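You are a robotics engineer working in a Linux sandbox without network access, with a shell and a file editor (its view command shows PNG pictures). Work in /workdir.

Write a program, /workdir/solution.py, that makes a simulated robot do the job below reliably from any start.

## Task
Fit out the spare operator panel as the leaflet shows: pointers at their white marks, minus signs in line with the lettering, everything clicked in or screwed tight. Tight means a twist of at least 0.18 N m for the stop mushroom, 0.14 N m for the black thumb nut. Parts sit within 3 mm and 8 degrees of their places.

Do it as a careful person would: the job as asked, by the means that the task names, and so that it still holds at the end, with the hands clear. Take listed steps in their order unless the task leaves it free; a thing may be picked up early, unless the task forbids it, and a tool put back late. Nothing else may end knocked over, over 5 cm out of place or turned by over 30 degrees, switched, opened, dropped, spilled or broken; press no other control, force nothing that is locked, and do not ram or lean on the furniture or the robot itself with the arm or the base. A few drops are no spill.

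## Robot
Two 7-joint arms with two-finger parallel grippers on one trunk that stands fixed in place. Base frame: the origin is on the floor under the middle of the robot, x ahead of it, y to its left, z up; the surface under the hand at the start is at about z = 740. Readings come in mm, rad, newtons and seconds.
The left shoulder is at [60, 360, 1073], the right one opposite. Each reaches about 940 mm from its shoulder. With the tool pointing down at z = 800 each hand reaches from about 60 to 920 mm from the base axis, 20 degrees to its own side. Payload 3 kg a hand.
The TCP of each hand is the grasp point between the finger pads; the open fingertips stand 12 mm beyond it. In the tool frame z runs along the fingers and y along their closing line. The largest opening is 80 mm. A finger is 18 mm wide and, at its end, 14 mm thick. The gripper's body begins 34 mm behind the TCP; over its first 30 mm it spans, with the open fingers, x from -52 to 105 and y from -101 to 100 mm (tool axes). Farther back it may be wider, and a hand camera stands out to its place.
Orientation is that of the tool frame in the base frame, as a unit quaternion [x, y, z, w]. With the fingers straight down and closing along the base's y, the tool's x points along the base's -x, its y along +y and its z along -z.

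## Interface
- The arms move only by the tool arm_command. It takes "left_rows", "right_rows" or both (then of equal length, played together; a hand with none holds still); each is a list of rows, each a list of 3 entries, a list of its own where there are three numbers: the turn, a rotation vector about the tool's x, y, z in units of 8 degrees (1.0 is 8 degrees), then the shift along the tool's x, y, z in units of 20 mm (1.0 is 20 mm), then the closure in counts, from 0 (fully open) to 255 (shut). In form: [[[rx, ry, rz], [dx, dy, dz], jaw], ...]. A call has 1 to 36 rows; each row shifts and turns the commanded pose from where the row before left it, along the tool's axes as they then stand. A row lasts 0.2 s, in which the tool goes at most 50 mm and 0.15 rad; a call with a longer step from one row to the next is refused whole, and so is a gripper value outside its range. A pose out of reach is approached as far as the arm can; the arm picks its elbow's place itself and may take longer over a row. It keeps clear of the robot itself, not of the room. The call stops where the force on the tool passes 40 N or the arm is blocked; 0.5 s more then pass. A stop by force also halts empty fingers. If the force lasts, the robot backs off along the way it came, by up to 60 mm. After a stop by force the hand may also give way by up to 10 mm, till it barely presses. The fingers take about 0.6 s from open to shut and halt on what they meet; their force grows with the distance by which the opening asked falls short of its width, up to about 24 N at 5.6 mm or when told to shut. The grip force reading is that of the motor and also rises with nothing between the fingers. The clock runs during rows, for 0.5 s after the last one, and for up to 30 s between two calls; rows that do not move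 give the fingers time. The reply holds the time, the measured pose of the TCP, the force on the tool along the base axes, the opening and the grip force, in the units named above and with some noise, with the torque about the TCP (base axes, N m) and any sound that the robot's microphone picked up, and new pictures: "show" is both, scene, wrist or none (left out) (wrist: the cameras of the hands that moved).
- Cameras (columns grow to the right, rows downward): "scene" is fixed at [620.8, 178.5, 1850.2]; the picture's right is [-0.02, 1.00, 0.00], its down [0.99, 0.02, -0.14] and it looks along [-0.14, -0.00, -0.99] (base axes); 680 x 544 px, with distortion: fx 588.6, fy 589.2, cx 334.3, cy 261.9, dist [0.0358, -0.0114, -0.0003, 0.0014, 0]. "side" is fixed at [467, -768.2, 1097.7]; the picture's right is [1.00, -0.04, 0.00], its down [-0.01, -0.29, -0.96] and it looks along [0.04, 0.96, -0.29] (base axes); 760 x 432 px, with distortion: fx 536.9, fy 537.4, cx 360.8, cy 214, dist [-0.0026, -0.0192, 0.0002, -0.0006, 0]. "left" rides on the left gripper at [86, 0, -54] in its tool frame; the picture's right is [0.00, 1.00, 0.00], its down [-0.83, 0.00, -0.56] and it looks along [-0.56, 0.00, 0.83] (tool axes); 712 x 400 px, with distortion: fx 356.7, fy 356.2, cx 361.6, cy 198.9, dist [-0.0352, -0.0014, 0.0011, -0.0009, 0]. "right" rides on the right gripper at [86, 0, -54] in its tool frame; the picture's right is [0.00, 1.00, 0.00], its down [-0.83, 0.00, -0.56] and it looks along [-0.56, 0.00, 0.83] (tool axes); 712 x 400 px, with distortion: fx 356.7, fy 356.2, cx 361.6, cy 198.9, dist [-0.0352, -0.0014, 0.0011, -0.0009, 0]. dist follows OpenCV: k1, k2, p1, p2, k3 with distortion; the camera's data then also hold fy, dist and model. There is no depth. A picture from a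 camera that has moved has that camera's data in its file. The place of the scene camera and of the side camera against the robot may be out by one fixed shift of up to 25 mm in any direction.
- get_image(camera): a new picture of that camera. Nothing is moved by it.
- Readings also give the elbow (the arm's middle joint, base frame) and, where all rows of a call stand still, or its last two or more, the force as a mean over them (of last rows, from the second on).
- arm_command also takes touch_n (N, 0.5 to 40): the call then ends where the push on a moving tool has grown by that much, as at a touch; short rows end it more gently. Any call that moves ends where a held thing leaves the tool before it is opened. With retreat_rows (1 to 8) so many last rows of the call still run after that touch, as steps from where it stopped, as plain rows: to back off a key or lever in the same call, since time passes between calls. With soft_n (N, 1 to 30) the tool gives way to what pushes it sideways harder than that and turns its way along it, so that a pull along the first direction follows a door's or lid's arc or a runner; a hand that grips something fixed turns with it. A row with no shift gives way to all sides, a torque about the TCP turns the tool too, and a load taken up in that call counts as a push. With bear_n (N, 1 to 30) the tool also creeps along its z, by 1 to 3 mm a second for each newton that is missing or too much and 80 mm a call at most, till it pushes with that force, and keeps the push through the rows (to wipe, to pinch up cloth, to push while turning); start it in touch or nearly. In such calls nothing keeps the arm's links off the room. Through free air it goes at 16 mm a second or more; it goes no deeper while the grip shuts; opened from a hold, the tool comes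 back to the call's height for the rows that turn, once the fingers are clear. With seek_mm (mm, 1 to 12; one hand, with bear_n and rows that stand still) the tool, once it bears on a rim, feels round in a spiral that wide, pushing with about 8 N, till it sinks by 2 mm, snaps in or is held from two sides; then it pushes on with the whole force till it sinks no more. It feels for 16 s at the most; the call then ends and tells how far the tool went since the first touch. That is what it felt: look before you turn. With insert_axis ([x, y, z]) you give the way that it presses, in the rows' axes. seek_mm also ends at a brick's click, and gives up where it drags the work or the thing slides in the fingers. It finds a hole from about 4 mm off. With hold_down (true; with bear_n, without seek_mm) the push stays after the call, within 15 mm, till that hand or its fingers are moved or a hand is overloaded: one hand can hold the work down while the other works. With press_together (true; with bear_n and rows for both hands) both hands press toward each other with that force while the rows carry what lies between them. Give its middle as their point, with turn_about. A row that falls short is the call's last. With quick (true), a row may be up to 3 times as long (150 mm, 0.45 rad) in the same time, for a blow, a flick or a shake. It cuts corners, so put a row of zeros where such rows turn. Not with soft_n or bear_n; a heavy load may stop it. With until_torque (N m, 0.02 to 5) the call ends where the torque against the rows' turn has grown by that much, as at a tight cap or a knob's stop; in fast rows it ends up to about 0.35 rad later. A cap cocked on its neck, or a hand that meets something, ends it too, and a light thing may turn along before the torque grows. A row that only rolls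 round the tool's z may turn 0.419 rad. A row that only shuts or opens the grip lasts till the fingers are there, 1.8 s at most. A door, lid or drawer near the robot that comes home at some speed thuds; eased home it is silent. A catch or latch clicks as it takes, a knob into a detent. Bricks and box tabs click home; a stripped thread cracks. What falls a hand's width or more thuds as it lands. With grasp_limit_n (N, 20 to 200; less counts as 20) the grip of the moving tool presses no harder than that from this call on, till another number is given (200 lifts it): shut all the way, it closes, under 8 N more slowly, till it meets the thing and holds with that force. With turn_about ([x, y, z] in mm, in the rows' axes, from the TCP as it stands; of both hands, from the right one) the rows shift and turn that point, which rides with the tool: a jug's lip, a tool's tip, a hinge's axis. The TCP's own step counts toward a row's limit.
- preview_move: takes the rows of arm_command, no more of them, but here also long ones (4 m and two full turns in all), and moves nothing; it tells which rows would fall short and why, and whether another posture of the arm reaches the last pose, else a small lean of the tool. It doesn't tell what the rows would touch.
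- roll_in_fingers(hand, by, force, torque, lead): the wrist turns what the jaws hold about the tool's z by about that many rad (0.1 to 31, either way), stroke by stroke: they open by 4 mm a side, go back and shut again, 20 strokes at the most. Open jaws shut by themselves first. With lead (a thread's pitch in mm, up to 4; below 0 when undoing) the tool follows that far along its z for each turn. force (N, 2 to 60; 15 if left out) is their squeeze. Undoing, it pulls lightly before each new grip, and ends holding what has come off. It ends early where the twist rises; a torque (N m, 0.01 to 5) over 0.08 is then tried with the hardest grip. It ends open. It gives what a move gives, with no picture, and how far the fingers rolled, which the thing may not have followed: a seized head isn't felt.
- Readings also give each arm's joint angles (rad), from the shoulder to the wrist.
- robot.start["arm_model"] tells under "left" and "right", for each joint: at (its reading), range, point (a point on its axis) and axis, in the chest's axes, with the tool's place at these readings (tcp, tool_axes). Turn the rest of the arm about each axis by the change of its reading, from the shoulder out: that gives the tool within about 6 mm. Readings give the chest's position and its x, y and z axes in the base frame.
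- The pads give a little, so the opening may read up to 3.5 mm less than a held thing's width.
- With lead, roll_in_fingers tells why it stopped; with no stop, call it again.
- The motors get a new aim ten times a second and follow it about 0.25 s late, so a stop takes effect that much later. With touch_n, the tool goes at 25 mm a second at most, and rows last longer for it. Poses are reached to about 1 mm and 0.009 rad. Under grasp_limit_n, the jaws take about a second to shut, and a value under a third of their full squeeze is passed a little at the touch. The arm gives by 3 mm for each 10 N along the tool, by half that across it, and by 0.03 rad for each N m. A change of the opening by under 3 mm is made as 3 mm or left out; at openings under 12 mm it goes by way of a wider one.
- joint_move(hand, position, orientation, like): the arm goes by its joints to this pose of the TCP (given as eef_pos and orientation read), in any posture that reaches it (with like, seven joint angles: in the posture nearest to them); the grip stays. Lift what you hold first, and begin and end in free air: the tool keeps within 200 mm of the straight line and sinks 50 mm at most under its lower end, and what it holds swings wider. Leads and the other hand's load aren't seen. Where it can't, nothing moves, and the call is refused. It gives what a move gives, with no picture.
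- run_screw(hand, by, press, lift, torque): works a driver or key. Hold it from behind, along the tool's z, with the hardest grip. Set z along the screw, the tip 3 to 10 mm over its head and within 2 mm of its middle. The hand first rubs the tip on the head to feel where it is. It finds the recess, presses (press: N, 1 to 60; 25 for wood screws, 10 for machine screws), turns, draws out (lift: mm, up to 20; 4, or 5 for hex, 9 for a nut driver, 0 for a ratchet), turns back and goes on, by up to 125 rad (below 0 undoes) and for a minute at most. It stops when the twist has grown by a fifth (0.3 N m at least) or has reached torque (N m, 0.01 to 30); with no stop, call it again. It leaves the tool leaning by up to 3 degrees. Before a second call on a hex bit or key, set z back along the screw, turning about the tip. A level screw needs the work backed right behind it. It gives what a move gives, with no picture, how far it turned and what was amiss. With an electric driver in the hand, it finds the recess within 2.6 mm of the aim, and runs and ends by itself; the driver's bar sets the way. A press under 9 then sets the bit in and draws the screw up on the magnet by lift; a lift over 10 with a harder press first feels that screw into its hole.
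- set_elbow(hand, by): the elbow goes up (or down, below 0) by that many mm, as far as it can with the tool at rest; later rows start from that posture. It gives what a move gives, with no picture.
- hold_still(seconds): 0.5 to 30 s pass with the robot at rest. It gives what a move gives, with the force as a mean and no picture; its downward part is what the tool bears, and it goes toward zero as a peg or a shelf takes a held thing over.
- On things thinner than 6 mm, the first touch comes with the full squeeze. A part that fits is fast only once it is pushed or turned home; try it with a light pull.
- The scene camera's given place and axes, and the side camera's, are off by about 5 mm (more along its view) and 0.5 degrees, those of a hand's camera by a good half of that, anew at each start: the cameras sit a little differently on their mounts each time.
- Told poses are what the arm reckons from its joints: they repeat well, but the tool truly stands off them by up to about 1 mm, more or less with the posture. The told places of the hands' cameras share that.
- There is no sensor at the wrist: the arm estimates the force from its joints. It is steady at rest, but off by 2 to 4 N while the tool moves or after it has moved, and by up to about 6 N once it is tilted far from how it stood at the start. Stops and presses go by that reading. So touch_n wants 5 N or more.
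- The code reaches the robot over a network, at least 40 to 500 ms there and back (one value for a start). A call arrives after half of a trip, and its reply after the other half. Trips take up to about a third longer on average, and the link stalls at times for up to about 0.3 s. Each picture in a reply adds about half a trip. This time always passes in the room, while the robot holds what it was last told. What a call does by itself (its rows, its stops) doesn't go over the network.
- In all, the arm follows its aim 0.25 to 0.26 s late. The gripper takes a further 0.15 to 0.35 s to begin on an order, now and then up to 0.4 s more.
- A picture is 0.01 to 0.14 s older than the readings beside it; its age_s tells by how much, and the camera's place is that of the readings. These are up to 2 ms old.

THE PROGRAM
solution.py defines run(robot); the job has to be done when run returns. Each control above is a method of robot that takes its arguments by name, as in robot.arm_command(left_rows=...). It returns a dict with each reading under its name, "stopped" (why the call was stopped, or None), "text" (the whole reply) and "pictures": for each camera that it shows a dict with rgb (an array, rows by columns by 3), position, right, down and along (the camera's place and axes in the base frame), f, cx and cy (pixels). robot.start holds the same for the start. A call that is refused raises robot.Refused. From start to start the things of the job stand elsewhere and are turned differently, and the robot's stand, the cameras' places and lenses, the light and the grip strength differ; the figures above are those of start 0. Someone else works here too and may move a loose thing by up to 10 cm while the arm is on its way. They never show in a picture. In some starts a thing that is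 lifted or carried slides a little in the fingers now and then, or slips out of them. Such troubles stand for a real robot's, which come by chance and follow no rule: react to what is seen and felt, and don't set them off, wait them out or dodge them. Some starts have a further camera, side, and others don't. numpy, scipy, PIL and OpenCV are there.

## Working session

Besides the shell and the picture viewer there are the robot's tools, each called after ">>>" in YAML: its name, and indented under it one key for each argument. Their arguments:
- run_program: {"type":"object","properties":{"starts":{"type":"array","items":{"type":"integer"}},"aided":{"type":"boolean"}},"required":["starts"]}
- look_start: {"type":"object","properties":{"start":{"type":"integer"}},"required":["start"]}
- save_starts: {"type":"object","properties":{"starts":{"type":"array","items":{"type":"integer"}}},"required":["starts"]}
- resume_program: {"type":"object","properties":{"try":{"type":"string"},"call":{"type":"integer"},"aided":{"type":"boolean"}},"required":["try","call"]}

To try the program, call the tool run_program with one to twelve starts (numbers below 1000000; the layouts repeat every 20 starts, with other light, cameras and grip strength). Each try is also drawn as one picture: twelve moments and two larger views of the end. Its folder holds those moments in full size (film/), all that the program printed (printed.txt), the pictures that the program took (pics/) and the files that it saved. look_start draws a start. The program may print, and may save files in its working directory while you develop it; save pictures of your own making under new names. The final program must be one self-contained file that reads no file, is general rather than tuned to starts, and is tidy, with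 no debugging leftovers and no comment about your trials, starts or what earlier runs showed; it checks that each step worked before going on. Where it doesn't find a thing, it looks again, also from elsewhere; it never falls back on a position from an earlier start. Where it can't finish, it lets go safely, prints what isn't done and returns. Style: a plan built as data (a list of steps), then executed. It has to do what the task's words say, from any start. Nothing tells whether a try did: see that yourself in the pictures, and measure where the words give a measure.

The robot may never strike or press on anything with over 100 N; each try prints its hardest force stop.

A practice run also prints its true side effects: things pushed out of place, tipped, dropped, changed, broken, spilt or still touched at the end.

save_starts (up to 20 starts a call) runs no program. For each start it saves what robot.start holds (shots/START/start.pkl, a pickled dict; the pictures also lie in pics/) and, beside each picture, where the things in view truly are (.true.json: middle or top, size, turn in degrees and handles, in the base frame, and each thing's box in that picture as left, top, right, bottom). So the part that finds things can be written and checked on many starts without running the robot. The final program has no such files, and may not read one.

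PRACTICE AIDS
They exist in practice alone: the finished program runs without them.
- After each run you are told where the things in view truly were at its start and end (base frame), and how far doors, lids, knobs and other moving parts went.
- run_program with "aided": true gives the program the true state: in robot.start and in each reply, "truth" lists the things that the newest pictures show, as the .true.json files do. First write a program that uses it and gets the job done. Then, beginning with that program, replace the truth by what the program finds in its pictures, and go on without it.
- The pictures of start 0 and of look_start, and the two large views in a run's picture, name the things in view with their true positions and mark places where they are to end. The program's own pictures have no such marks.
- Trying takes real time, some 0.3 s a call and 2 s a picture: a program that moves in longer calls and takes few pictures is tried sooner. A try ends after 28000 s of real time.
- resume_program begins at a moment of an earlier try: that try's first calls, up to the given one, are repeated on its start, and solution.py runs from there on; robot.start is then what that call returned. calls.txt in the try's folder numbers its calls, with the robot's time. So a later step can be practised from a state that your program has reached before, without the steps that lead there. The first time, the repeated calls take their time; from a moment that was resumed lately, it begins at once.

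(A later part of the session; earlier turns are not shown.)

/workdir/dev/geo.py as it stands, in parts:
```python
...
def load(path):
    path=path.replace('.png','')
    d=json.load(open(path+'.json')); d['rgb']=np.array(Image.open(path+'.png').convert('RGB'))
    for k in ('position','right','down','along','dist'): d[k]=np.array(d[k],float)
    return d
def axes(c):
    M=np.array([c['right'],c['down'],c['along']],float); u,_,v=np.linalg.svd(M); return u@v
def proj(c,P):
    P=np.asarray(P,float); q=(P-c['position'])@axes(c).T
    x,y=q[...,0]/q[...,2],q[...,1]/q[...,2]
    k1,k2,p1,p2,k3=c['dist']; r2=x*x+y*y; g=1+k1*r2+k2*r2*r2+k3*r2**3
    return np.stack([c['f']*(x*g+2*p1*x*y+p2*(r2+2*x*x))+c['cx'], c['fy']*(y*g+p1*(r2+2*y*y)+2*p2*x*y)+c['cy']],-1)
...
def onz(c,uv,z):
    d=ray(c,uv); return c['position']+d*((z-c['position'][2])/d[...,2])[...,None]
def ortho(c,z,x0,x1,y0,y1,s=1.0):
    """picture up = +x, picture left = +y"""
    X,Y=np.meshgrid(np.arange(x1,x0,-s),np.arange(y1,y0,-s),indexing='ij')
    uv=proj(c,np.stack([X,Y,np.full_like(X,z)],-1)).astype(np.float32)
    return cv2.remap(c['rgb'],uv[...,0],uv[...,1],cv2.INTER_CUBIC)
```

>>> run_program:
  starts: [0]

```text
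start 0: the program ran to its end; ended at 20 s after 11 calls; force stops 1, the hardest at 47 N; side effects: none; picture: runs/005_start0/film.png
truly, at the start (base frame, mm): stop collar middle [593.0, 541.0, 745.0], turned 73.0 degrees; scale ring middle [664.0, -142.0, 744.0], turned 110.0 degrees; hand feed wheel middle [689.0, -234.0, 748.0], turned -121.0 degrees; green lamp lens middle [783.0, 421.0, 751.0], turned 11.0 degrees; orange lamp lens middle [399.0, 171.0, 751.0], turned -114.0 degrees; red lamp lens middle [698.0, 217.0, 751.0], turned -86.0 degrees; green push button middle [622.0, 435.0, 753.0], turned -144.0 degrees; red push button middle [426.0, 296.0, 753.0], turned -118.0 degrees; white push button middle [737.0, 350.0, 753.0], turned 147.0 degrees; blue push button middle [427.0, 96.0, 753.0], turned 86.0 degrees; pointer knob middle [313.0, 411.0, 749.0], turned 0.0 degrees; pointer knob middle [532.0, 393.0, 749.0], turned -77.0 degrees; pointer knob middle [486.0, -191.0, 749.0], turned 162.0 degrees; white plus keycap middle [797.0, -164.0, 750.0], turned -85.0 degrees; yellow minus keycap middle [420.0, -51.0, 750.0], turned -161.0 degrees; yellow minus keycap middle [712.0, -2.0, 750.0], turned 47.0 degrees
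truly, at the end (base frame, mm): stop collar middle [593.0, 541.0, 745.0], turned 73.0 degrees; scale ring middle [664.0, -142.0, 744.0], turned 110.0 degrees; hand feed wheel middle [689.0, -234.0, 748.0], turned -121.0 degrees; green lamp lens middle [783.0, 421.0, 751.0], turned 11.0 degrees; orange lamp lens middle [399.0, 171.0, 751.0], turned -114.0 degrees; red lamp lens middle [698.0, 217.0, 751.0], turned -86.0 degrees; green push button middle [622.0, 435.0, 753.0], turned -144.0 degrees; red push button middle [426.0, 296.0, 753.0], turned -118.0 degrees; white push button middle [737.0, 350.0, 753.0], turned 147.0 degrees; blue push button middle [427.0, 96.0, 753.0], turned 86.0 degrees; pointer knob middle [313.0, 411.0, 749.0], turned 0.0 degrees; pointer knob middle [532.0, 393.0, 749.0], turned -77.0 degrees; pointer knob middle [486.0, -191.0, 749.0], turned 162.0 degrees; white plus keycap middle [797.0, -164.0, 750.0], turned -85.0 degrees; yellow minus keycap middle [420.0, -51.0, 750.0], turned -161.0 degrees; yellow minus keycap middle [712.0, -2.0, 750.0], turned 47.0 degrees
[ 480.   -2. 1121.] (array([-0.4 ,  0.53,  0.41]), array([ 0.12, -0.04, -0.11])) None
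[500.  199.6 999.6] [[-1.0, 0.0, 0.0], [0.0, 1.0, 0.0], [0.0, 0.0, -1.0]]
[499.9 199.6 999.4] [[-0.003, -1.0, -0.001], [-1.0, 0.003, 0.004], [-0.004, 0.001, -1.0]]
[ 501.   200.1 1000.8] [[0.006, -1.0, -0.003], [-1.0, -0.006, -0.006], [0.006, 0.003, -1.0]] 22.1
[ 500.  147. 1046.] (array([  4.3 , -19.51,   9.57]), array([-0.13, -0.02, -0.72])) stopped in row 6 (left hand): the force on the tool passed its limit at 47 N (the readings are from after the stop) (hand on the other arm); the commanded pose is now the measured one
```

```bash
cd /workdir; ls runs/005_start0/pics/*.png | tail -n +5; python3 - <<'EOF'
import sys,glob; sys.path.insert(0,'dev')
from geo import *
fs=sorted(glob.glob('runs/005_start0/pics/*right.png'))[1:]
outs=[]
for f,Rm in zip(fs[:3],[0,1,1]):
    c=load(f)
    s=0.4
    U,V=np.meshgrid(np.arange(-120,120,s),np.arange(150,-30,-s))
    P=np.stack([500+U,np.full_like(U,199.6),999.6+V],-1)
    uv=proj(c,P).astype(np.float32)
    m=cv2.remap(c['rgb'],uv[...,0],uv[...,1],cv2.INTER_CUBIC)
    for u in range(-120,120,20):
        x=int((u+120)/s); cv2.line(m,(x,0),(x,8),(255,255,0),1); cv2.putText(m,str(u),(x-10,20),0,0.35,(255,255,0),1)
        for v in range(-20,150,20): cv2.circle(m,(x,int((150-v)/s)),1,(255,0,0),-1)
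    for v in range(-20,150,20): cv2.putText(m,str(v),(0,int((150-v)/s)),0,0.35,(255,255,0),1)
    outs.append(m)
c=load(fs[3]); 
m=np.hstack(outs); b=np.zeros((400,m.shape[1],3),np.uint8); b[:,:712]=c['rgb'][::-1,::-1]; b[:,712:1424]=load(sorted(glob.glob('runs/005_start0/pics/*left.png'))[-1])['rgb'][::-1,::-1]
Image.fromarray(np.vstack([m,b])).save('/tmp/m.png')
EOF
```

```text
runs/005_start0/pics/005_right.png
runs/005_start0/pics/007_right.png
runs/005_start0/pics/008_left.png
runs/005_start0/pics/010_right.png
runs/005_start0/pics/014_right.png
```

View /tmp/m.png

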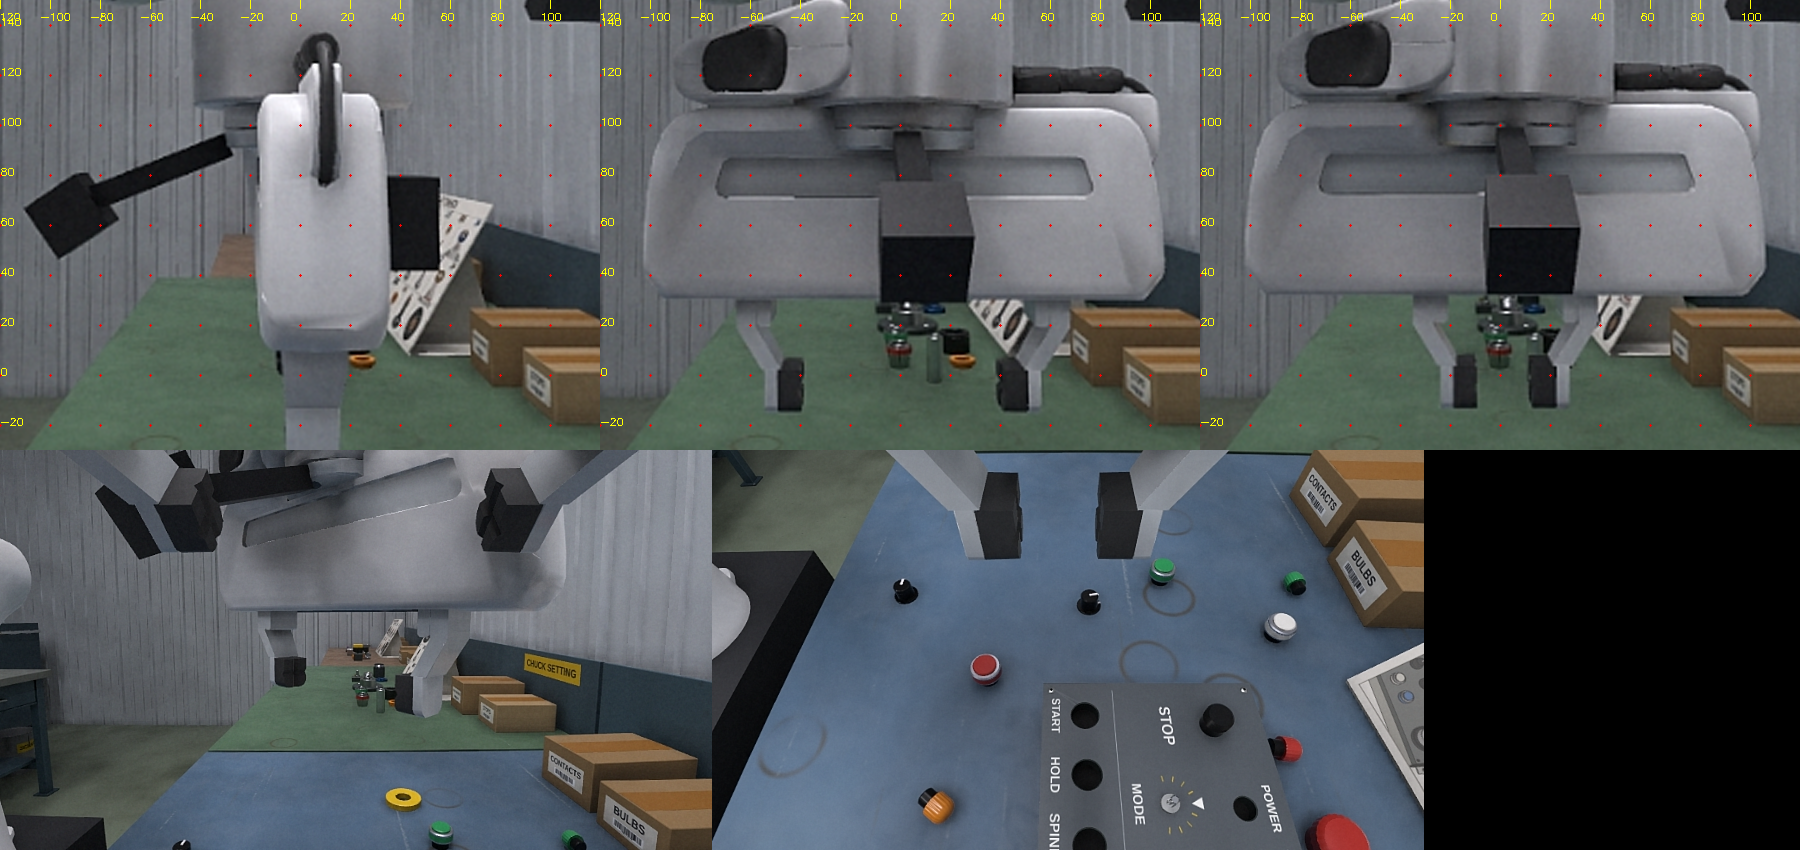

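```bash
cd /workdir; cat > dev/base.py <<'EOF'
import numpy as np, cv2, pickle, time
from scipy.spatial.transform import Rotation as Rot

DOWN = np.diag([-1.0, 1.0, -1.0])
def rz(a): return Rot.from_euler('z', a, degrees=True).as_matrix()
def ry(a): return Rot.from_euler('y', a, degrees=True).as_matrix()
def rx(a): return Rot.from_euler('x', a, degrees=True).as_matrix()
def brief(r):
    return [l for l in r['text'].split('\n') if not any(k in l for k in ('joint angles','elbow','chest','orientation','allow a turn','eef_pos','_torque','_width','finger_force','contact_force','time:'))]
class Arm:
    def __init__(s, robot, side):
        s.robot, s.side = robot, side
        s.take(robot.start); s.sync()
        s.jaw = 0 if s.w>78 else 255
    def sync(s): s.pc, s.Rc = s.p.copy(), s.R.copy()
    def take(s, r):
        s.r = r
        s.p = np.array(r[s.side + '_eef_pos'], float)
        s.R = Rot.from_quat(r[s.side + '_orientation']).as_matrix()
        s.F = np.array(r[s.side + '_contact_force'], float)
        s.T = np.array(r[s.side + '_torque'], float)
        s.w = r[s.side + '_width']
        s.q = np.array(r[s.side + '_joint angles'])
        return r
    def rows(s, p0, R0, p1, R1, step=45, turn=0.14, jaw=None, n=None):
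        rv = Rot.from_matrix(R0.T @ R1).as_rotvec()
        n = n or max(1, int(np.ceil(max(np.linalg.norm(p1 - p0) / step, np.linalg.norm(rv) / turn))))
        out = []
        for i in range(n):
            Ri = R0 @ Rot.from_rotvec(rv * i / n).as_matrix()
            out.append([(np.degrees(rv / n) / 8).tolist(), (Ri.T @ (p1 - p0) / n / 20).tolist(), int(s.jaw if jaw is None else jaw)])
        return out
    def cmd(s, rows, **k):
        r = s.robot.arm_command(**{s.side + '_rows': rows}, **k)
        s.jaw = rows[-1][2]
        s.take(r)
        for a,b,_ in rows:
            s.pc = s.pc + s.Rc @ np.array(b)*20; s.Rc = s.Rc @ Rot.from_rotvec(np.radians(np.array(a)*8)).as_matrix()
        if r['stopped'] or 'out of reach' in r['text'] or 'bear_n' in k or 'soft_n' in k: s.sync()
        return r
    def go(s, p, R=None, step=45, turn=0.14, jaw=None, still=0, **k):
        p = np.array(p, float); R = s.Rc if R is None else R
        rows = s.rows(s.pc, s.Rc, p, R, step, turn, jaw)
        rows += [[[0,0,0],[0,0,0],rows[-1][2]]]*still
        while len(rows) > 36:
            s.cmd(rows[:36]); rows = rows[36:]
        return s.cmd(rows, **k)
    def still(s,n=3,jaw=None,**k):
        return s.cmd([[[0,0,0],[0,0,0],int(s.jaw if jaw is None else jaw)]]*n,**k)
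    def jm(s,p,Q,like=None):
        k={} if like is None else {'like':list(map(float,like))}
        r=s.take(s.robot.joint_move(hand=s.side,position=list(map(float,p)),orientation=Rot.from_matrix(Q).as_quat().tolist(),**k)); s.sync(); return r
    def err(s, p=None, R=None):
        p=s.pc if p is None else p; R=s.Rc if R is None else R
        return np.round(s.p - p, 1).tolist(), np.round(np.degrees(Rot.from_matrix(s.R @ R.T).as_rotvec()), 2).tolist()
    def say(s,tag=''):
        print(tag,'t',s.r['time'],'p',s.p.tolist(),'e',*s.err(),'F',s.F.tolist(),'T',s.T.tolist(),'w',s.w,s.r[s.side+'_finger_force'],*brief(s.r))
    def pic(s):
        r=s.robot.get_image(camera=s.side)
        return r['pictures'][s.side]
CAM = np.array([86., 0, -54])
def look_pose(target, dist, yaw=0, pitch=0):
    """tool pose whose camera looks at target from dist; pitch 0 = tool straight down"""
    R = rz(yaw) @ ry(-pitch) @ DOWN
    al = R @ np.array([-0.5626, 0, 0.8267])
    return np.array(target, float) - al * dist - R @ CAM, R
EOF
cat > solution.py <<'EOF'
import sys; sys.path.insert(0,'/workdir/dev')
from base import *
def run(robot):
    L, R = Arm(robot,'left'), Arm(robot,'right')
    R.go([400,-380,1050], DOWN)
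    out=[]
    t0=time.time()
    for A,yaws in ((L,(0,-60,60,-110,0,0,0)),(R,(0,60,-60,110,0,0,0))):
        for i,yaw in enumerate(yaws):
            tgt=[600,110,780]; d=230; pitch=0
            if i==4: pitch=-34; d=260
            if i==5: pitch=-25; d=170; tgt=[590,190,780]
            if i==6: pitch=-25; d=170; tgt=[590,30,780]
            p,Q=look_pose(tgt,d,yaw,pitch)
            r=A.go(p,Q,still=4,show='wrist')
            if i<3: A.say()
            out.append((A.side,A.p,A.R,A.q,r['pictures'][A.side]))
        if A is L: L.go([400,420,1050],DOWN)
    r=robot.get_image(camera='right'); print(list(r), time.time()-t0)
    pickle.dump(out,open('cal.pkl','wb'))
EOF
```

```text
(no output)
```

>>> run_program:
  starts: [0]

```text
start 0: the program ran to its end; ended at 60 s after 17 calls; force stops 0; side effects: none; picture: runs/006_start0/film.png
truly, at the start (base frame, mm): stop collar middle [593.0, 541.0, 745.0], turned 73.0 degrees; scale ring middle [664.0, -142.0, 744.0], turned 110.0 degrees; hand feed wheel middle [689.0, -234.0, 748.0], turned -121.0 degrees; green lamp lens middle [783.0, 421.0, 751.0], turned 11.0 degrees; orange lamp lens middle [399.0, 171.0, 751.0], turned -114.0 degrees; red lamp lens middle [698.0, 217.0, 751.0], turned -86.0 degrees; green push button middle [622.0, 435.0, 753.0], turned -144.0 degrees; red push button middle [426.0, 296.0, 753.0], turned -118.0 degrees; white push button middle [737.0, 350.0, 753.0], turned 147.0 degrees; blue push button middle [427.0, 96.0, 753.0], turned 86.0 degrees; pointer knob middle [313.0, 411.0, 749.0], turned 0.0 degrees; pointer knob middle [532.0, 393.0, 749.0], turned -77.0 degrees; pointer knob middle [486.0, -191.0, 749.0], turned 162.0 degrees; white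 plus keycap middle [797.0, -164.0, 750.0], turned -85.0 degrees; yellow minus keycap middle [420.0, -51.0, 750.0], turned -161.0 degrees; yellow minus keycap middle [712.0, -2.0, 750.0], turned 47.0 degrees
truly, at the end (base frame, mm): stop collar middle [593.0, 541.0, 745.0], turned 73.0 degrees; scale ring middle [664.0, -142.0, 744.0], turned 110.0 degrees; hand feed wheel middle [689.0, -234.0, 748.0], turned -121.0 degrees; green lamp lens middle [783.0, 421.0, 751.0], turned 11.0 degrees; orange lamp lens middle [399.0, 171.0, 751.0], turned -114.0 degrees; red lamp lens middle [698.0, 217.0, 751.0], turned -86.0 degrees; green push button middle [622.0, 435.0, 753.0], turned -144.0 degrees; red push button middle [426.0, 296.0, 753.0], turned -118.0 degrees; white push button middle [737.0, 350.0, 753.0], turned 147.0 degrees; blue push button middle [427.0, 96.0, 753.0], turned 86.0 degrees; pointer knob middle [313.0, 411.0, 749.0], turned 0.0 degrees; pointer knob middle [532.0, 393.0, 749.0], turned -77.0 degrees; pointer knob middle [486.0, -191.0, 749.0], turned 162.0 degrees; white plus keycap middle [797.0, -164.0, 750.0], turned -85.0 degrees; yellow minus keycap middle [420.0, -51.0, 750.0], turned -161.0 degrees; yellow minus keycap middle [712.0, -2.0, 750.0], turned 47.0 degrees
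 t 5.8 p [556.7, 110.1, 915.7] e [0.1, 0.1, -0.4] [0.0, 0.0, 0.0] F [0.1, 0.7, -0.7] T [0.03, -0.07, -0.22] w 79.9 0.1 left_mean force: [0.34, 0.4, -0.66] right_mean force: [2.42, -1.16, -1.14]
 t 9.3 p [578.0, 147.6, 915.5] e [-0.3, 0.0, -0.6] [0.0, 0.0, 0.25] F [0.3, 0.4, 1.2] T [-0.03, -0.04, -0.02] w 79.9 0.0 left_mean force: [0.36, 0.33, 1.16] right_mean force: [2.32, -0.52, -0.92]
 t 14.1 p [578.0, 73.0, 916.0] e [-0.3, 0.6, -0.1] [-0.11, 0.2, 0.0] F [-0.1, 0.2, 0.0] T [0.17, -0.19, -0.22] w 79.9 0.0 left_mean force: [-0.07, 0.18, -0.02] right_mean force: [3.23, 0.08, -1.19]
 t 38.1 p [558.0, 109.9, 916.0] e [1.4, -0.1, -0.1] [-0.0, 0.0, 0.0] F [1.4, -1.2, -1.0] T [0.03, 0.16, -0.11] w 79.9 0.0 left_mean force: [-0.15, 0.49, -0.43] right_mean force: [1.62, -1.04, -0.69]
 t 41.4 p [579.3, 72.2, 916.2] e [1.0, -0.2, 0.1] [-0.14, -0.21, -0.16] F [0.1, -0.1, 0.9] T [-0.06, 0.06, 0.01] w 79.9 0.1 left_mean force: [-0.14, 0.64, -0.6] right_mean force: [0.15, 0.06, 0.78]
 t 46.1 p [579.4, 147.1, 916.0] e [1.1, -0.5, -0.1] [0.11, 0.2, -0.1] F [2.5, 0.6, 0.1] T [-0.12, 0.22, -0.12] w 79.9 0.0 left_mean force: [-0.49, 0.61, -0.72] right_mean force: [2.6, 0.12, -0.01]
['stopped', 'text', 'taken', 'pictures'] 44.018024921417236
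```

```bash
cd /workdir; ls runs/006*
```

```text
cal.pkl
calls.txt
film
film.png
pics
printed.txt
solution.py
```

```bash
cd /workdir; cat > dev/cal0.py <<'EOF'
import sys; sys.path.insert(0,'dev')
from geo import *
from scipy.optimize import least_squares
from scipy.spatial.transform import Rotation as Rot
D=pickle.load(open('runs/006_start0/cal.pkl','rb'))
# feature tracks on the panel top from SIFT on ortho pictures
s=0.3; x0,x1,y0,y1=500,700,-80,300
O=[cv2.cvtColor(ortho(d[4],785,x0,x1,y0,y1,s),cv2.COLOR_RGB2GRAY) for d in D]
ref=O[4]
pts=cv2.goodFeaturesToTrack(cv2.GaussianBlur(ref,(0,0),1.5),150,0.1,15,blockSize=9)[:,0]
obs=[]
for i,o in enumerate(O):
    for j,(u,v) in enumerate(pts.astype(int)):
        h=22;w=30
        if min(u,v)<h+w or u+h+w>=o.shape[1] or v+h+w>=o.shape[0]: continue
        T=ref[v-h:v+h+1,u-h:u+h+1]
        S=cv2.matchTemplate(o[v-h-w:v+h+w+1,u-h-w:u+h+w+1],T,cv2.TM_CCOEFF_NORMED)
        a,b=np.unravel_index(S.argmax(),S.shape)
        if S[a,b]<0.9 or not(0<a<2*w and 0<b<2*w): continue
        da=(S[a-1,b]-S[a+1,b])/(2*(S[a-1,b]-2*S[a,b]+S[a+1,b])); db=(S[a,b-1]-S[a,b+1])/(2*(S[a,b-1]-2*S[a,b]+S[a,b+1]))
        P=np.array([x1-(v+a+da-w)*s,y1-(u+b+db-w)*s,785])
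        obs.append((i,j,*proj(D[i][4],P)))
obs=np.array(obs); print(len(obs),np.bincount(obs[:,0].astype(int)))
def cam(i,h):
    c=dict(D[i][4]); R=D[i][2]; A=axes(c)
    c['position']=c['position']+R@h[:3]
    A=Rot.from_rotvec(np.radians(h[3:6])).as_matrix()@A
    c['right'],c['down'],c['along']=A
    return c
def res(x,full=False):
    W=np.zeros((len(obs),2))
    for i in range(len(D)):
        m=obs[:,0]==i; c=cam(i,x[:6] if i<7 else x[6:12]); W[m]=onz(c,obs[m,2:],x[12])[:,:2]
    r=W.copy()
    for j in np.unique(obs[:,1]):
        m=obs[:,1]==j; r[m]-=np.median(W[m],0) if full else W[m].mean(0)
    return r if full else np.r_[r.ravel(),x[:3]*0.05,x[6:9]*0.05]
x=np.r_[np.zeros(12),785]
for it in range(3):
    x=least_squares(res,x,loss='soft_l1',f_scale=0.3).x
    r=res(x,True); e=np.linalg.norm(r,axis=1); print(x.round(2),np.median(e))
    if it==2:
        for i in range(14): print(i,np.median(r[obs[:,0]==i],0).round(2),r[obs[:,0]==i].std(0).round(2))
    obs=obs[e<1.5]
np.save('dev/cal0.npy',x)
s=0.2
M=np.median([ortho(cam(i,x[:6]),x[12],x0,x1,y0,y1,s) for i in (0,1,2,3,4)],0).astype(np.uint8)
M=ortho(cam(4,x[:6]),x[12],x0,x1,y0,y1,s)
for X in range(x0,x1,10):
    for Y in range(y0,y1,10): cv2.circle(M,(int((y1-Y)/s),int((x1-X)/s)),1,(255,0,0),-1)
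for X in range(x0,x1,20): cv2.putText(M,str(X),(0,int((x1-X)/s)),0,0.45,(255,255,0),1)
for Y in range(y0,y1,20): cv2.putText(M,str(Y),(int((y1-Y)/s)-10,12),0,0.45,(255,255,0),1)
Image.fromarray(M).save('/tmp/m.png')
EOF
python3 dev/cal0.py
```

```text
1039 [79 76 75 77 96 49 64 81 76 77 66 81 78 64]
[-2.2100e+00 -1.7900e+00 -3.8100e+00  4.0000e-02  2.0000e-02 -1.2000e-01
  4.1100e+00 -4.4000e-01 -2.4900e+00  8.4000e-01 -2.6000e-01  0.0000e+00
  7.8664e+02] 0.602950338395388Traceback (most recent call last):
  File "/workdir/dev/cal0.py", line 40, in <module>
    x=least_squares(res,x,loss='soft_l1',f_scale=0.3).x
      ~~~~~~~~~~~~~^^^^^^^^^^^^^^^^^^^^^^^^^^^^^^^^^^
    return func(*args, **kwargs)
    vector_fun = VectorFunction(
        fun_wrapped,
    ...<6 lines>...
        workers=workers
    )
    self._update_fun()
    ~~~~~~~~~~~~~~~~^^
    self.f = self.fun_wrapped(xp_copy(self.x))
             ~~~~~~~~~~~~~~~~^^^^^^^^^^^^^^^^^
    return np.atleast_1d(self.fun(x))
                         ~~~~~~~~^^^
    return self.f(x, *self.args, **self.kwargs)
           ~~~~~~^^^^^^^^^^^^^^^^^^^^^^^^^^^^^^
  File "/workdir/dev/cal0.py", line 33, in res
    m=obs[:,0]==i; c=cam(i,x[:6] if i<7 else x[6:12]); W[m]=onz(c,obs[m,2:],x[12])[:,:2]
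                                                            ~~~^^^^^^^^^^^^^^^^^^^
  File "/workdir/dev/geo.py", line 21, in onz
    d=ray(c,uv); return c['position']+d*((z-c['position'][2])/d[...,2])[...,None]
  File "/workdir/dev/geo.py", line 18, in ray
    n=cv2.undistortPoints(uv.reshape(-1,1,2),K,np.asarray(c['dist'],float)).reshape(uv.shape)
      ~~~~~~~~~~~~~~~~~~~^^^^^^^^^^^^^^^^^^^^^^^^^^^^^^^^^^^^^^^^^^^^^^^^^^
cv2.error: OpenCV(4.12.0) /io/opencv/modules/calib3d/src/undistort.dispatch.cpp:347: error: (-215:Assertion failed) CV_IS_MAT(_src) && CV_IS_MAT(_dst) && (_src->rows == 1 || _src->cols == 1) && (_dst->rows == 1 || _dst->cols == 1) && _src->cols + _src->rows - 1 == _dst->rows + _dst->cols - 1 && (CV_MAT_TYPE(_src->type) == CV_32FC2 || CV_MAT_TYPE(_src->type) == CV_64FC2) && (CV_MAT_TYPE(_dst->type) == CV_32FC2 || CV_MAT_TYPE(_dst->type) == CV_64FC2) in function 'cvUndistortPointsInternal'
```

View /tmp/m.png

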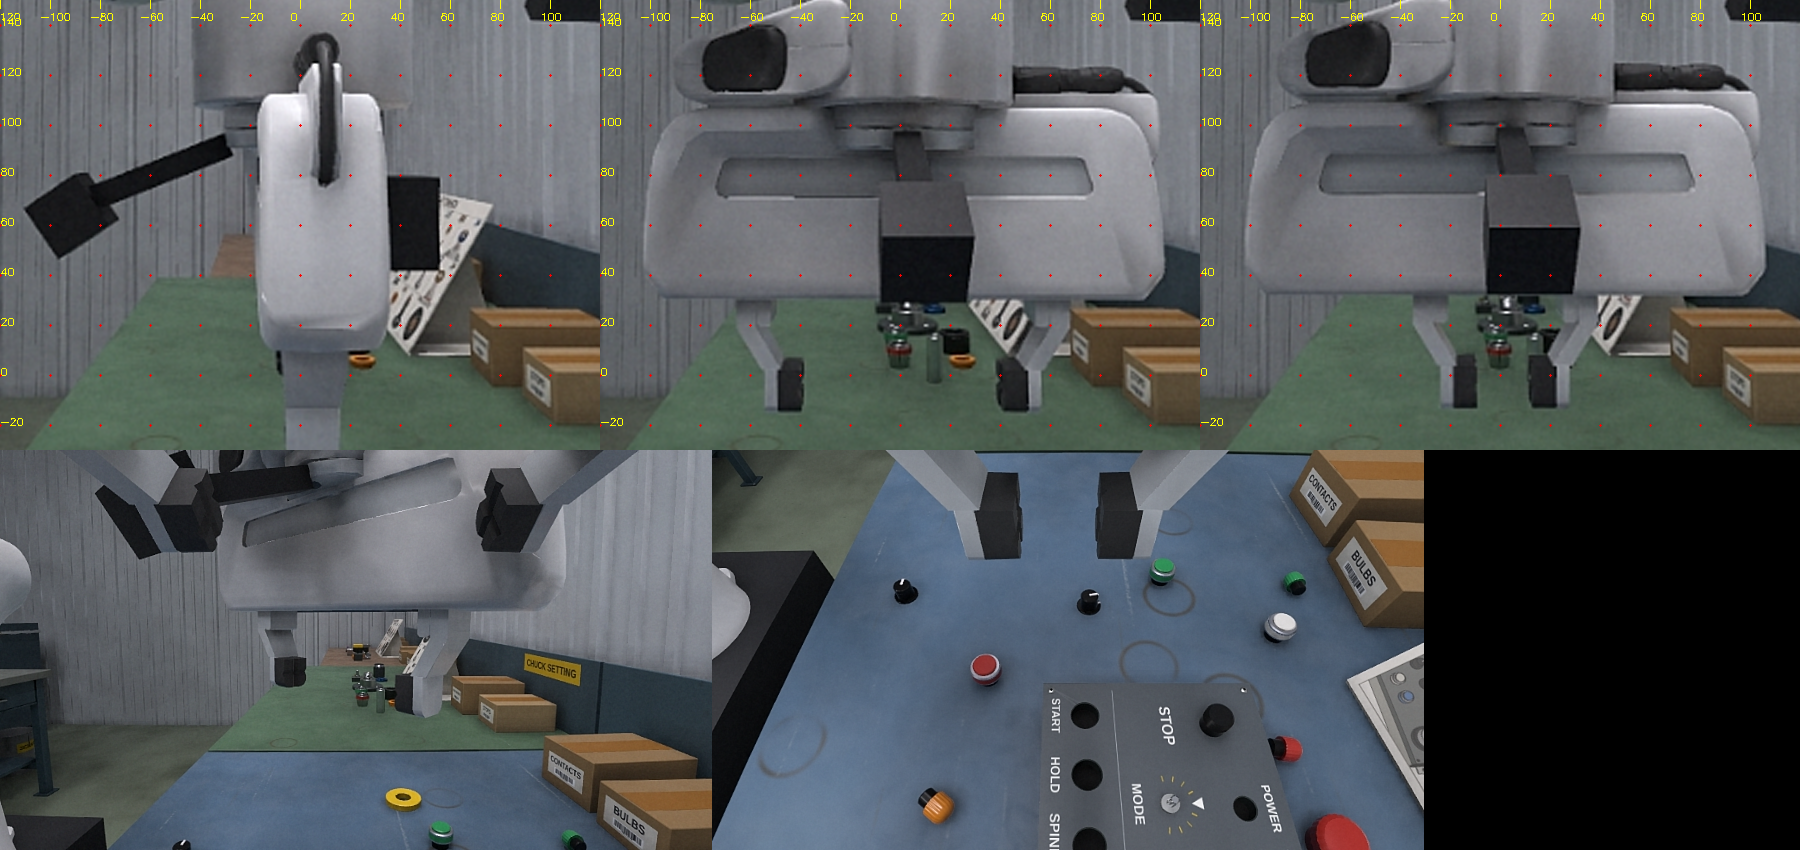

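```bash
cd /workdir; python3 - <<'EOF'
s=open('dev/cal0.py').read()
s=s.replace("    obs=obs[e<1.5]\n","    rr=r.copy()\n    for i in range(14): rr[obs[:,0]==i]-=np.median(r[obs[:,0]==i],0)\n    obs=obs[np.linalg.norm(rr,axis=1)<1.2]\n")
s=s.replace("import sys;","import sys,numpy as np; np.set_printoptions(suppress=True,linewidth=200);")
open('dev/cal0.py','w').write(s)
EOF
python3 dev/cal0.py
```

```text
1039 [79 76 75 77 96 49 64 81 76 77 66 81 78 64]
[ -2.21  -1.79  -3.81   0.04   0.02  -0.12   4.11  -0.44  -2.49   0.84  -0.26   0.   786.64] 0.602950338395388
[ -2.19  -1.77  -3.75   0.04   0.01  -0.12   4.46  -0.35  -2.18   0.95  -0.25   0.01 786.6 ] 0.5895527165358538
[ -2.13  -1.76  -3.68   0.05   0.    -0.13   4.9   -0.17  -1.78   1.09  -0.22   0.04 786.57] 0.5615310040097264
0 [-0.08  0.53] [0.15 0.18]
1 [-0.89  0.  ] [0.15 0.15]
2 [0.15 1.64] [0.14 0.17]
3 [-1.83  0.73] [0.15 0.25]
4 [0.03 0.11] [0.09 0.17]
5 [0.08 0.42] [0.08 0.18]
6 [-0.04  0.21] [0.09 0.24]
7 [ 1.19 -0.01] [0.37 0.18]
8 [-0.08 -0.5 ] [0.21 0.23]
9 [ 1.86 -0.8 ] [0.35 0.46]
10 [ 0.04 -1.65] [0.26 0.25]
11 [-0.1  -0.28] [0.1  0.16]
12 [-0.08 -0.21] [0.08 0.17]
13 [ 0.18 -0.04] [0.14 0.25]
```

```bash
cd /workdir; python3 - <<'EOF'
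s=open('dev/cal0.py').read()
s=s.replace("W[m]=onz(c,obs[m,2:],x[12])[:,:2]","W[m]=onz(c,obs[m,2:],x[12]+(x[15] if i>6 else 0))[:,:2]+(x[13:15]+np.radians(x[16])*(onz(c,obs[m,2:],x[12])[:,[1,0]]-[110,600])*[-1,1] if i>6 else 0)")
s=s.replace("x=np.r_[np.zeros(12),785]","x=np.r_[np.zeros(12),785,0,0,0,0]")
open('dev/cal0.py','w').write(s)
EOF
python3 dev/cal0.py
```

```text
1039 [79 76 75 77 96 49 64 81 76 77 66 81 78 64]
[ -1.49  -0.66  -2.88   0.06   0.09  -0.15   3.1   -1.12  -4.56   0.46  -0.16   0.16 786.12  -1.89   2.39   1.36  -0.2 ] 0.17211565074949936
[ -1.49  -0.66  -2.88   0.06   0.09  -0.15   3.1   -1.12  -4.56   0.46  -0.16   0.16 786.12  -1.89   2.39   1.36  -0.2 ] 0.1721165300914347
[ -1.49  -0.66  -2.88   0.06   0.09  -0.15   3.1   -1.12  -4.56   0.46  -0.16   0.16 786.12  -1.89   2.39   1.36  -0.2 ] 0.1721162527288267
0 [-0.06  0.13] [0.15 0.07]
1 [ 0.18 -0.05] [0.06 0.11]
2 [-0.08  0.13] [0.06 0.06]
3 [0.   0.11] [0.07 0.12]
4 [ 0.   -0.32] [0.06 0.14]
5 [0.07 0.02] [0.07 0.04]
6 [-0.02 -0.2 ] [0.06 0.14]
7 [ 0.13 -0.04] [0.21 0.09]
8 [-0.1  -0.04] [0.08 0.16]
9 [-0.08 -0.12] [0.13 0.18]
10 [ 0.28 -0.04] [0.11 0.18]
11 [-0.04  0.  ] [0.11 0.11]
12 [-0.01  0.07] [0.1  0.11]
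13 [0.02 0.11] [0.07 0.11]
```

View /tmp/m.png

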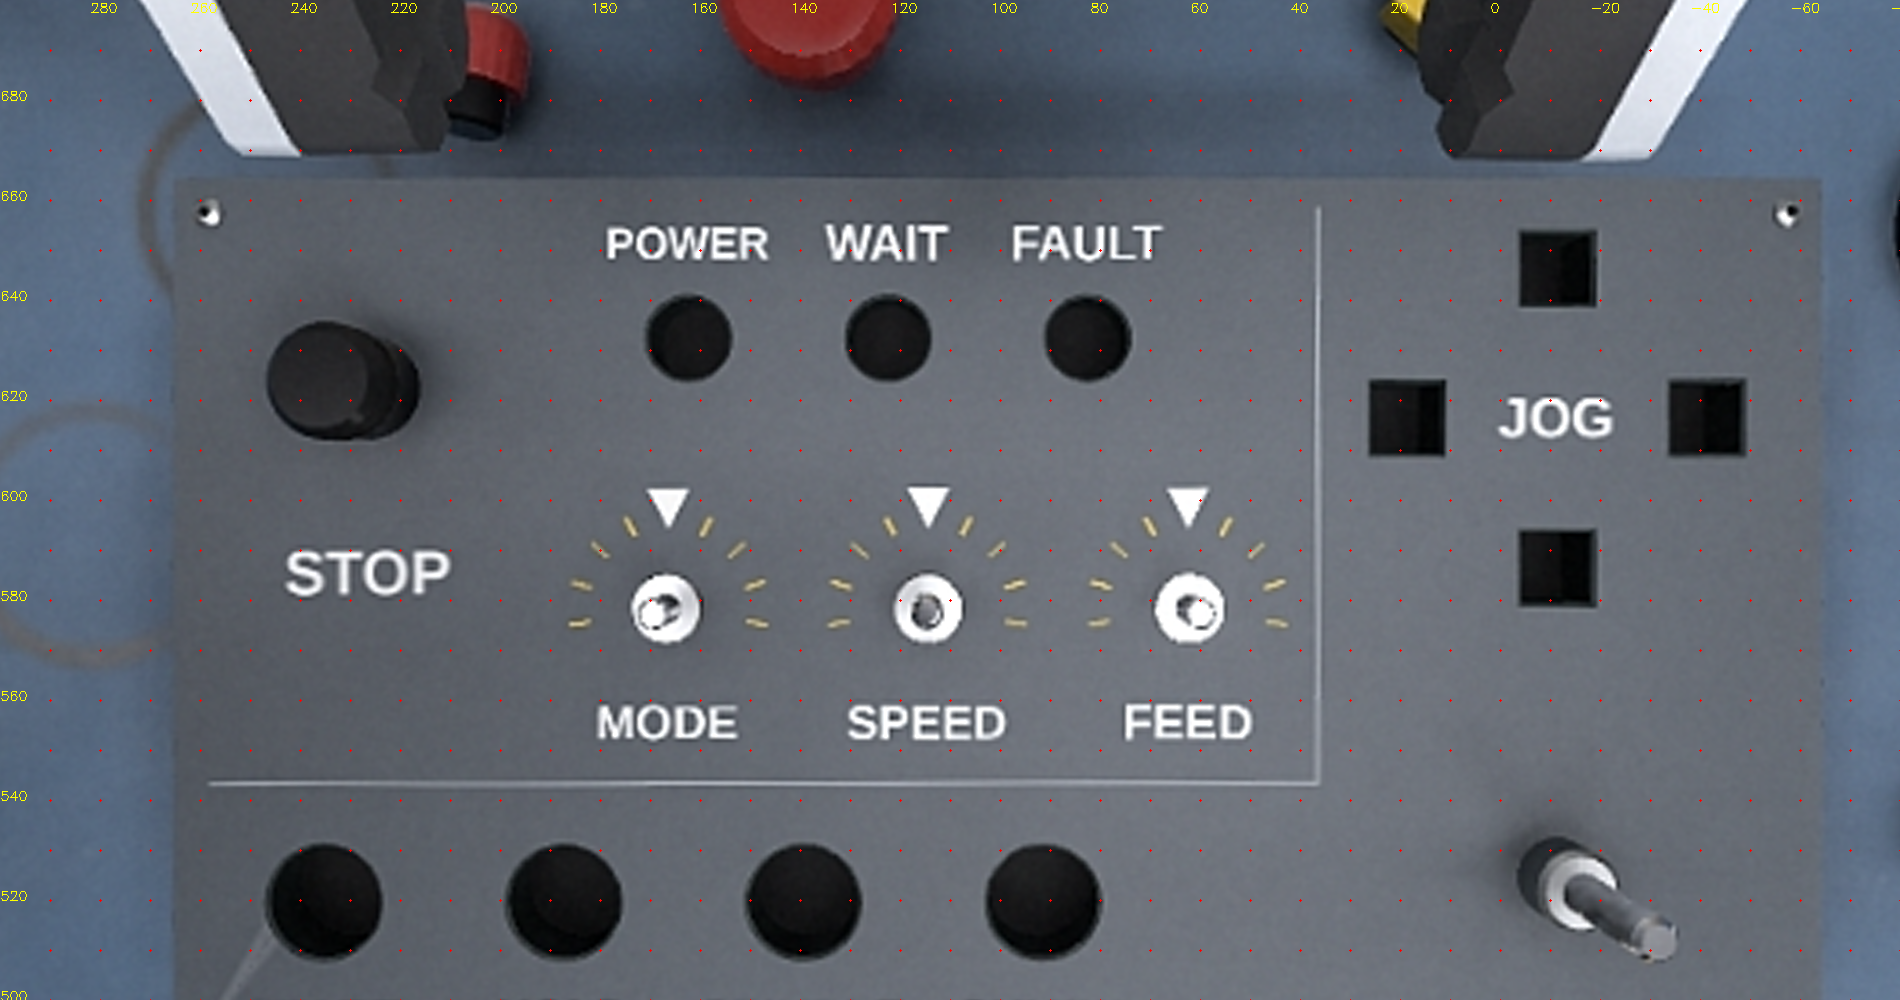

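```bash
cd /workdir; cat >> dev/geo.py <<'EOF'
from scipy.spatial.transform import Rotation as Rot
np.set_printoptions(suppress=True,linewidth=200)
_MOUNT=np.array([[0,1,0],[-0.8267,0,-0.5626],[-0.5626,0,0.8267]])
def fix(c,h):
    c=dict(c); A=axes(c); R=A.T@_MOUNT
    c['position']=c['position']+R@h[:3]
    c['right'],c['down'],c['along']=Rot.from_rotvec(np.radians(h[3:6])).as_matrix()@A
    return c
def load0(path):
    x=np.load('/workdir/dev/cal0.npy')
    return fix(load(path),x[:6] if 'left' in path else x[6:12])
def zoom(c,ctr,half,sc,curves=(),gamma=1.0):
    u,v=proj(c,ctr)
    M=np.array([[-sc,0,(u+half)*sc],[0,-sc,(v+half)*sc]])
    m=cv2.warpAffine(c['rgb'],M,(int(2*half*sc),)*2,flags=cv2.INTER_CUBIC)
    m=(255*(m/255.)**gamma).astype(np.uint8)
    for P in curves:
        for q in proj(c,P)@M[:,:2].T+M[:,2]: cv2.circle(m,(int(round(q[0]*16)),int(round(q[1]*16))),8,(0,255,0),-1,cv2.LINE_AA,4)
    return m
def circ(p,r,z,n=48,R=np.eye(3)):
    a=np.arange(n)*2*np.pi/n
    return np.array(p)+np.stack([r*np.cos(a),r*np.sin(a),np.full(n,z)],-1)@R.T
EOF
cat > solution.py <<'EOF'
import sys; sys.path.insert(0,'/workdir/dev')
from base import *
def run(robot):
    L, R = Arm(robot,'left'), Arm(robot,'right')
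    # the right camera looks level along +y; the left hand shows it the parts, and the other way round
    def show(A,B,sgn,xy,yaw,ztcp,name,op=120):
        Q=rz(yaw)@DOWN
        A.go([A.pc[0],A.pc[1],900],jaw=op)
        A.go([*xy,900],Q)
        A.go([*xy,ztcp+40],still=3,show='wrist')
        A.go([*xy,ztcp],step=10,still=2,touch_n=10); A.say(name)
        A.still(5,255,show='wrist',grasp_limit_n=30); A.say(' grip')
        A.go([*xy,900],still=2,show='wrist')
        A.go([500,sgn*110,1040],DOWN,still=3,show='wrist'); A.say(' show')
        B.pic()
        A.go([*xy,900],Q)
        A.go([*xy,ztcp+0.5],step=20)
        A.still(4,op)
        A.go([*xy,900])
    R.go([450,-250,1050], DOWN)
    L.go([450,350,1000],DOWN)
    p,Q=look_pose([500,110,1020],170,90,50)
    R.jm(p+[0,-120,0],Q); R.go(p,Q)
    show(L,R,1,[425,297],0,766,'button',90)
    show(L,R,1,[531,394],0,757,'knob',100)
    show(L,R,1,[398,172],-24,753.5,'lens',100)
    show(L,R,1,[419,-50],19,761,'key',100)
    show(L,R,1,[703,136],0,772,'mush',40)
EOF
python3 - <<'EOF'
import sys; sys.path.insert(0,'/workdir/dev')
from geo import *
c=load0('/workdir/runs/003_start0/pics/020_left.png')
for z in (768,770,772,774): print(z,onz(c,[[461-192/2,299-215/2]],z))
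c=load0('/workdir/runs/002_start0/pics/006_left.png')
m=c['rgb'].astype(int); k=(m[...,0]>100)&(m[...,0]>2*m[...,1]); n,l,st,ce=cv2.connectedComponentsWithStats(k.astype(np.uint8)); i=1+st[1:,4].argmax(); print(onz(c,ce[i:i+1],768),onz(c,ce[i:i+1],772))
c=load0('/workdir/runs/003_start0/pics/025_right.png')
print(onz(c,[[461-208/2,299-180/2]],752))
EOF
```

```text
768 [[707.85954533 141.58713096 768.        ]]
770 [[705.96990204 141.57256284 770.        ]]
772 [[704.08025876 141.55799471 772.        ]]
774 [[702.19061547 141.54342659 774.        ]]
[[711.912883   140.85659361 768.        ]] [[710.08360193 140.45475456 772.        ]]
[[ 355.64535345 -278.51128608  752.        ]]
```

```bash
cd /workdir; sed -i 's/A.go(\[500,sgn\*110,1040\],DOWN,/A.go([500,sgn*110,1040],rz(-90)@DOWN,/; s/look_pose(\[500,110,1020\],170,90,50)/look_pose([500,110,1030],210,90,56)/; s/\[703,136\]/[707,141]/' solution.py; grep -n "look_pose\|1040" solution.py
```

```text
14:        A.go([500,sgn*110,1040],rz(-90)@DOWN,still=3,show='wrist'); A.say(' show')
22:    p,Q=look_pose([500,110,1030],210,90,56)
```

>>> run_program:
  starts: [0]

```text
start 0: the program ran to its end; ended at 137 s after 64 calls; force stops 3, the hardest at 54 N; side effects: none; picture: runs/007_start0/film.png
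truly, at the start (base frame, mm): stop collar middle [593.0, 541.0, 745.0], turned 73.0 degrees; scale ring middle [664.0, -142.0, 744.0], turned 110.0 degrees; hand feed wheel middle [689.0, -234.0, 748.0], turned -121.0 degrees; green lamp lens middle [783.0, 421.0, 751.0], turned 11.0 degrees; orange lamp lens middle [399.0, 171.0, 751.0], turned -114.0 degrees; red lamp lens middle [698.0, 217.0, 751.0], turned -86.0 degrees; green push button middle [622.0, 435.0, 753.0], turned -144.0 degrees; red push button middle [426.0, 296.0, 753.0], turned -118.0 degrees; white push button middle [737.0, 350.0, 753.0], turned 147.0 degrees; blue push button middle [427.0, 96.0, 753.0], turned 86.0 degrees; pointer knob middle [313.0, 411.0, 749.0], turned 0.0 degrees; pointer knob middle [532.0, 393.0, 749.0], turned -77.0 degrees; pointer knob middle [486.0, -191.0, 749.0], turned 162.0 degrees; white plus keycap middle [797.0, -164.0, 750.0], turned -85.0 degrees; yellow minus keycap middle [420.0, -51.0, 750.0], turned -161.0 degrees; yellow minus keycap middle [712.0, -2.0, 750.0], turned 47.0 degrees
truly, at the end (base frame, mm): stop collar middle [593.0, 541.0, 745.0], turned 73.0 degrees; scale ring middle [664.0, -142.0, 744.0], turned 110.0 degrees; hand feed wheel middle [689.0, -234.0, 748.0], turned -121.0 degrees; green lamp lens middle [783.0, 421.0, 751.0], turned 11.0 degrees; orange lamp lens middle [400.0, 172.0, 751.0], turned -113.0 degrees; red lamp lens middle [698.0, 217.0, 751.0], turned -86.0 degrees; green push button middle [622.0, 435.0, 753.0], turned -144.0 degrees; red push button middle [426.0, 297.0, 753.0], turned -119.0 degrees; white push button middle [737.0, 350.0, 753.0], turned 147.0 degrees; blue push button middle [427.0, 96.0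, 753.0], turned 86.0 degrees; pointer knob middle [313.0, 411.0, 749.0], turned 0.0 degrees; pointer knob middle [532.0, 394.0, 749.0], turned -77.0 degrees; pointer knob middle [486.0, -191.0, 749.0], turned 162.0 degrees; white plus keycap middle [797.0, -164.0, 750.0], turned -85.0 degrees; yellow minus keycap middle [420.0, -51.0, 750.0], turned -161.0 degrees; yellow minus keycap middle [712.0, -2.0, 750.0], turned 47.0 degrees
 grip t 43.3 p [531.2, 393.8, 757.6] e [0.2, -0.2, 0.6] [0.11, -0.11, 0.11] F [0.1, -0.5, 0.5] T [0.21, 0.06, -0.17] w 19.2 24.3 left_mean force: [0.15, -0.43, 0.46] right_mean force: [-1.43, -1.14, -1.3]
 show t 49.4 p [499.8, 109.3, 1040.3] e [-0.2, -0.7, 0.3] [0.0, -0.16, -0.16] F [-1.0, 1.0, -1.2] T [-0.04, -0.26, -0.11] w 19.2 23.5 left_mean force: [-0.75, 0.7, -1.04] right_mean force: [-0.45, -0.42, 0.21]
lens t 67.3 p [397.8, 171.9, 753.6] e [-0.2, -0.1, 0.1] [-0.2, 0.16, -0.24] F [0.3, 0.1, -0.3] T [0.09, -0.12, -0.16] w 48.2 0.0 left_mean force: [0.46, 0.08, -0.5] right_mean force: [1.65, -0.67, -1.52]
 grip t 69.6 p [397.8, 171.8, 753.6] e [-0.2, -0.2, 0.1] [-0.2, 0.16, -0.24] F [0.4, 0.1, -0.4] T [0.11, -0.11, -0.11] w 21.8 24.2 left_mean force: [0.38, 0.1, -0.38] right_mean force: [1.68, -0.72, -1.55]
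 show t 75.1 p [500.5, 109.8, 1040.5] e [0.5, -0.2, 0.5] [0.0, 0.0, -0.16] F [0.6, 0.2, 0.4] T [0.03, -0.04, -0.1] w 21.8 23.8 left_mean force: [0.49, 0.1, 0.62] right_mean force: [1.27, -0.45, -1.59]
key t 89.2 p [409.9, 41.5, 898.8] e [0.0, 0.0, 0.0] [0.0, 0.0, 0.0] F [0.7, 0.5, 0.6] T [-0.05, -0.17, 0.01] w 48.7 0.1 left hand out of reach, approached as far as the arm can: row 1 (row 1: the arm would meet the other arm; short by 10.0 mm and 0.0 rad)
 grip t 91.6 p [409.8, 41.4, 898.8] e [-0.1, -0.1, 0.0] [0.0, 0.0, 0.0] F [0.6, 0.5, 0.6] T [-0.06, -0.19, 0.02] w 0.0 18.7 left_mean force: [0.7, 0.58, 0.56] right_mean force: [2.1, -1.01, -1.44]
 show t 96.7 p [500.3, 109.4, 1040.1] e [0.3, -0.6, 0.1] [-0.08, -0.08, -0.08] F [-0.4, -1.5, -0.2] T [0.28, -0.13, -0.07] w 0.0 18.9 left_mean force: [-0.27, -1.33, -0.1] right_mean force: [2.33, -0.13, -1.41]
mush t 118.9 p [677.5, 129.2, 798.8] e [0.0, 0.0, 0.0] [0.0, 0.0, 0.0] F [-2.3, 0.9, 1.4] T [0.06, -0.09, -0.09] w 67.4 0.0 stops so far: 3, the hardest at 54 N stopped in row 26 (left hand): the force on the tool changed by as much as was asked; the commanded pose now lies on the row's line, as far along as the tool got
 grip t 121.5 p [676.8, 128.0, 799.0] e [-0.7, -1.2, 0.2] [-0.18, 0.17, -0.13] F [-2.3, -1.5, 2.6] T [-0.02, -0.06, 0.02] w 0.0 16.5 left_mean force: [-2.3, -0.87, 2.07] right_mean force: [1.21, -0.21, -0.91] stops so far: 3, the hardest at 54 N
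 show t 126.5 p [498.8, 109.1, 1038.5] e [-1.2, -0.9, -1.5] [0.16, -0.32, 0.16] F [0.9, 0.2, -0.3] T [0.15, 0.07, -0.07] w 0.0 16.5 left_mean force: [0.29, 0.14, 0.0] right_mean force: [2.36, -0.95, 0.3] stops so far: 3, the hardest at 54 N
```

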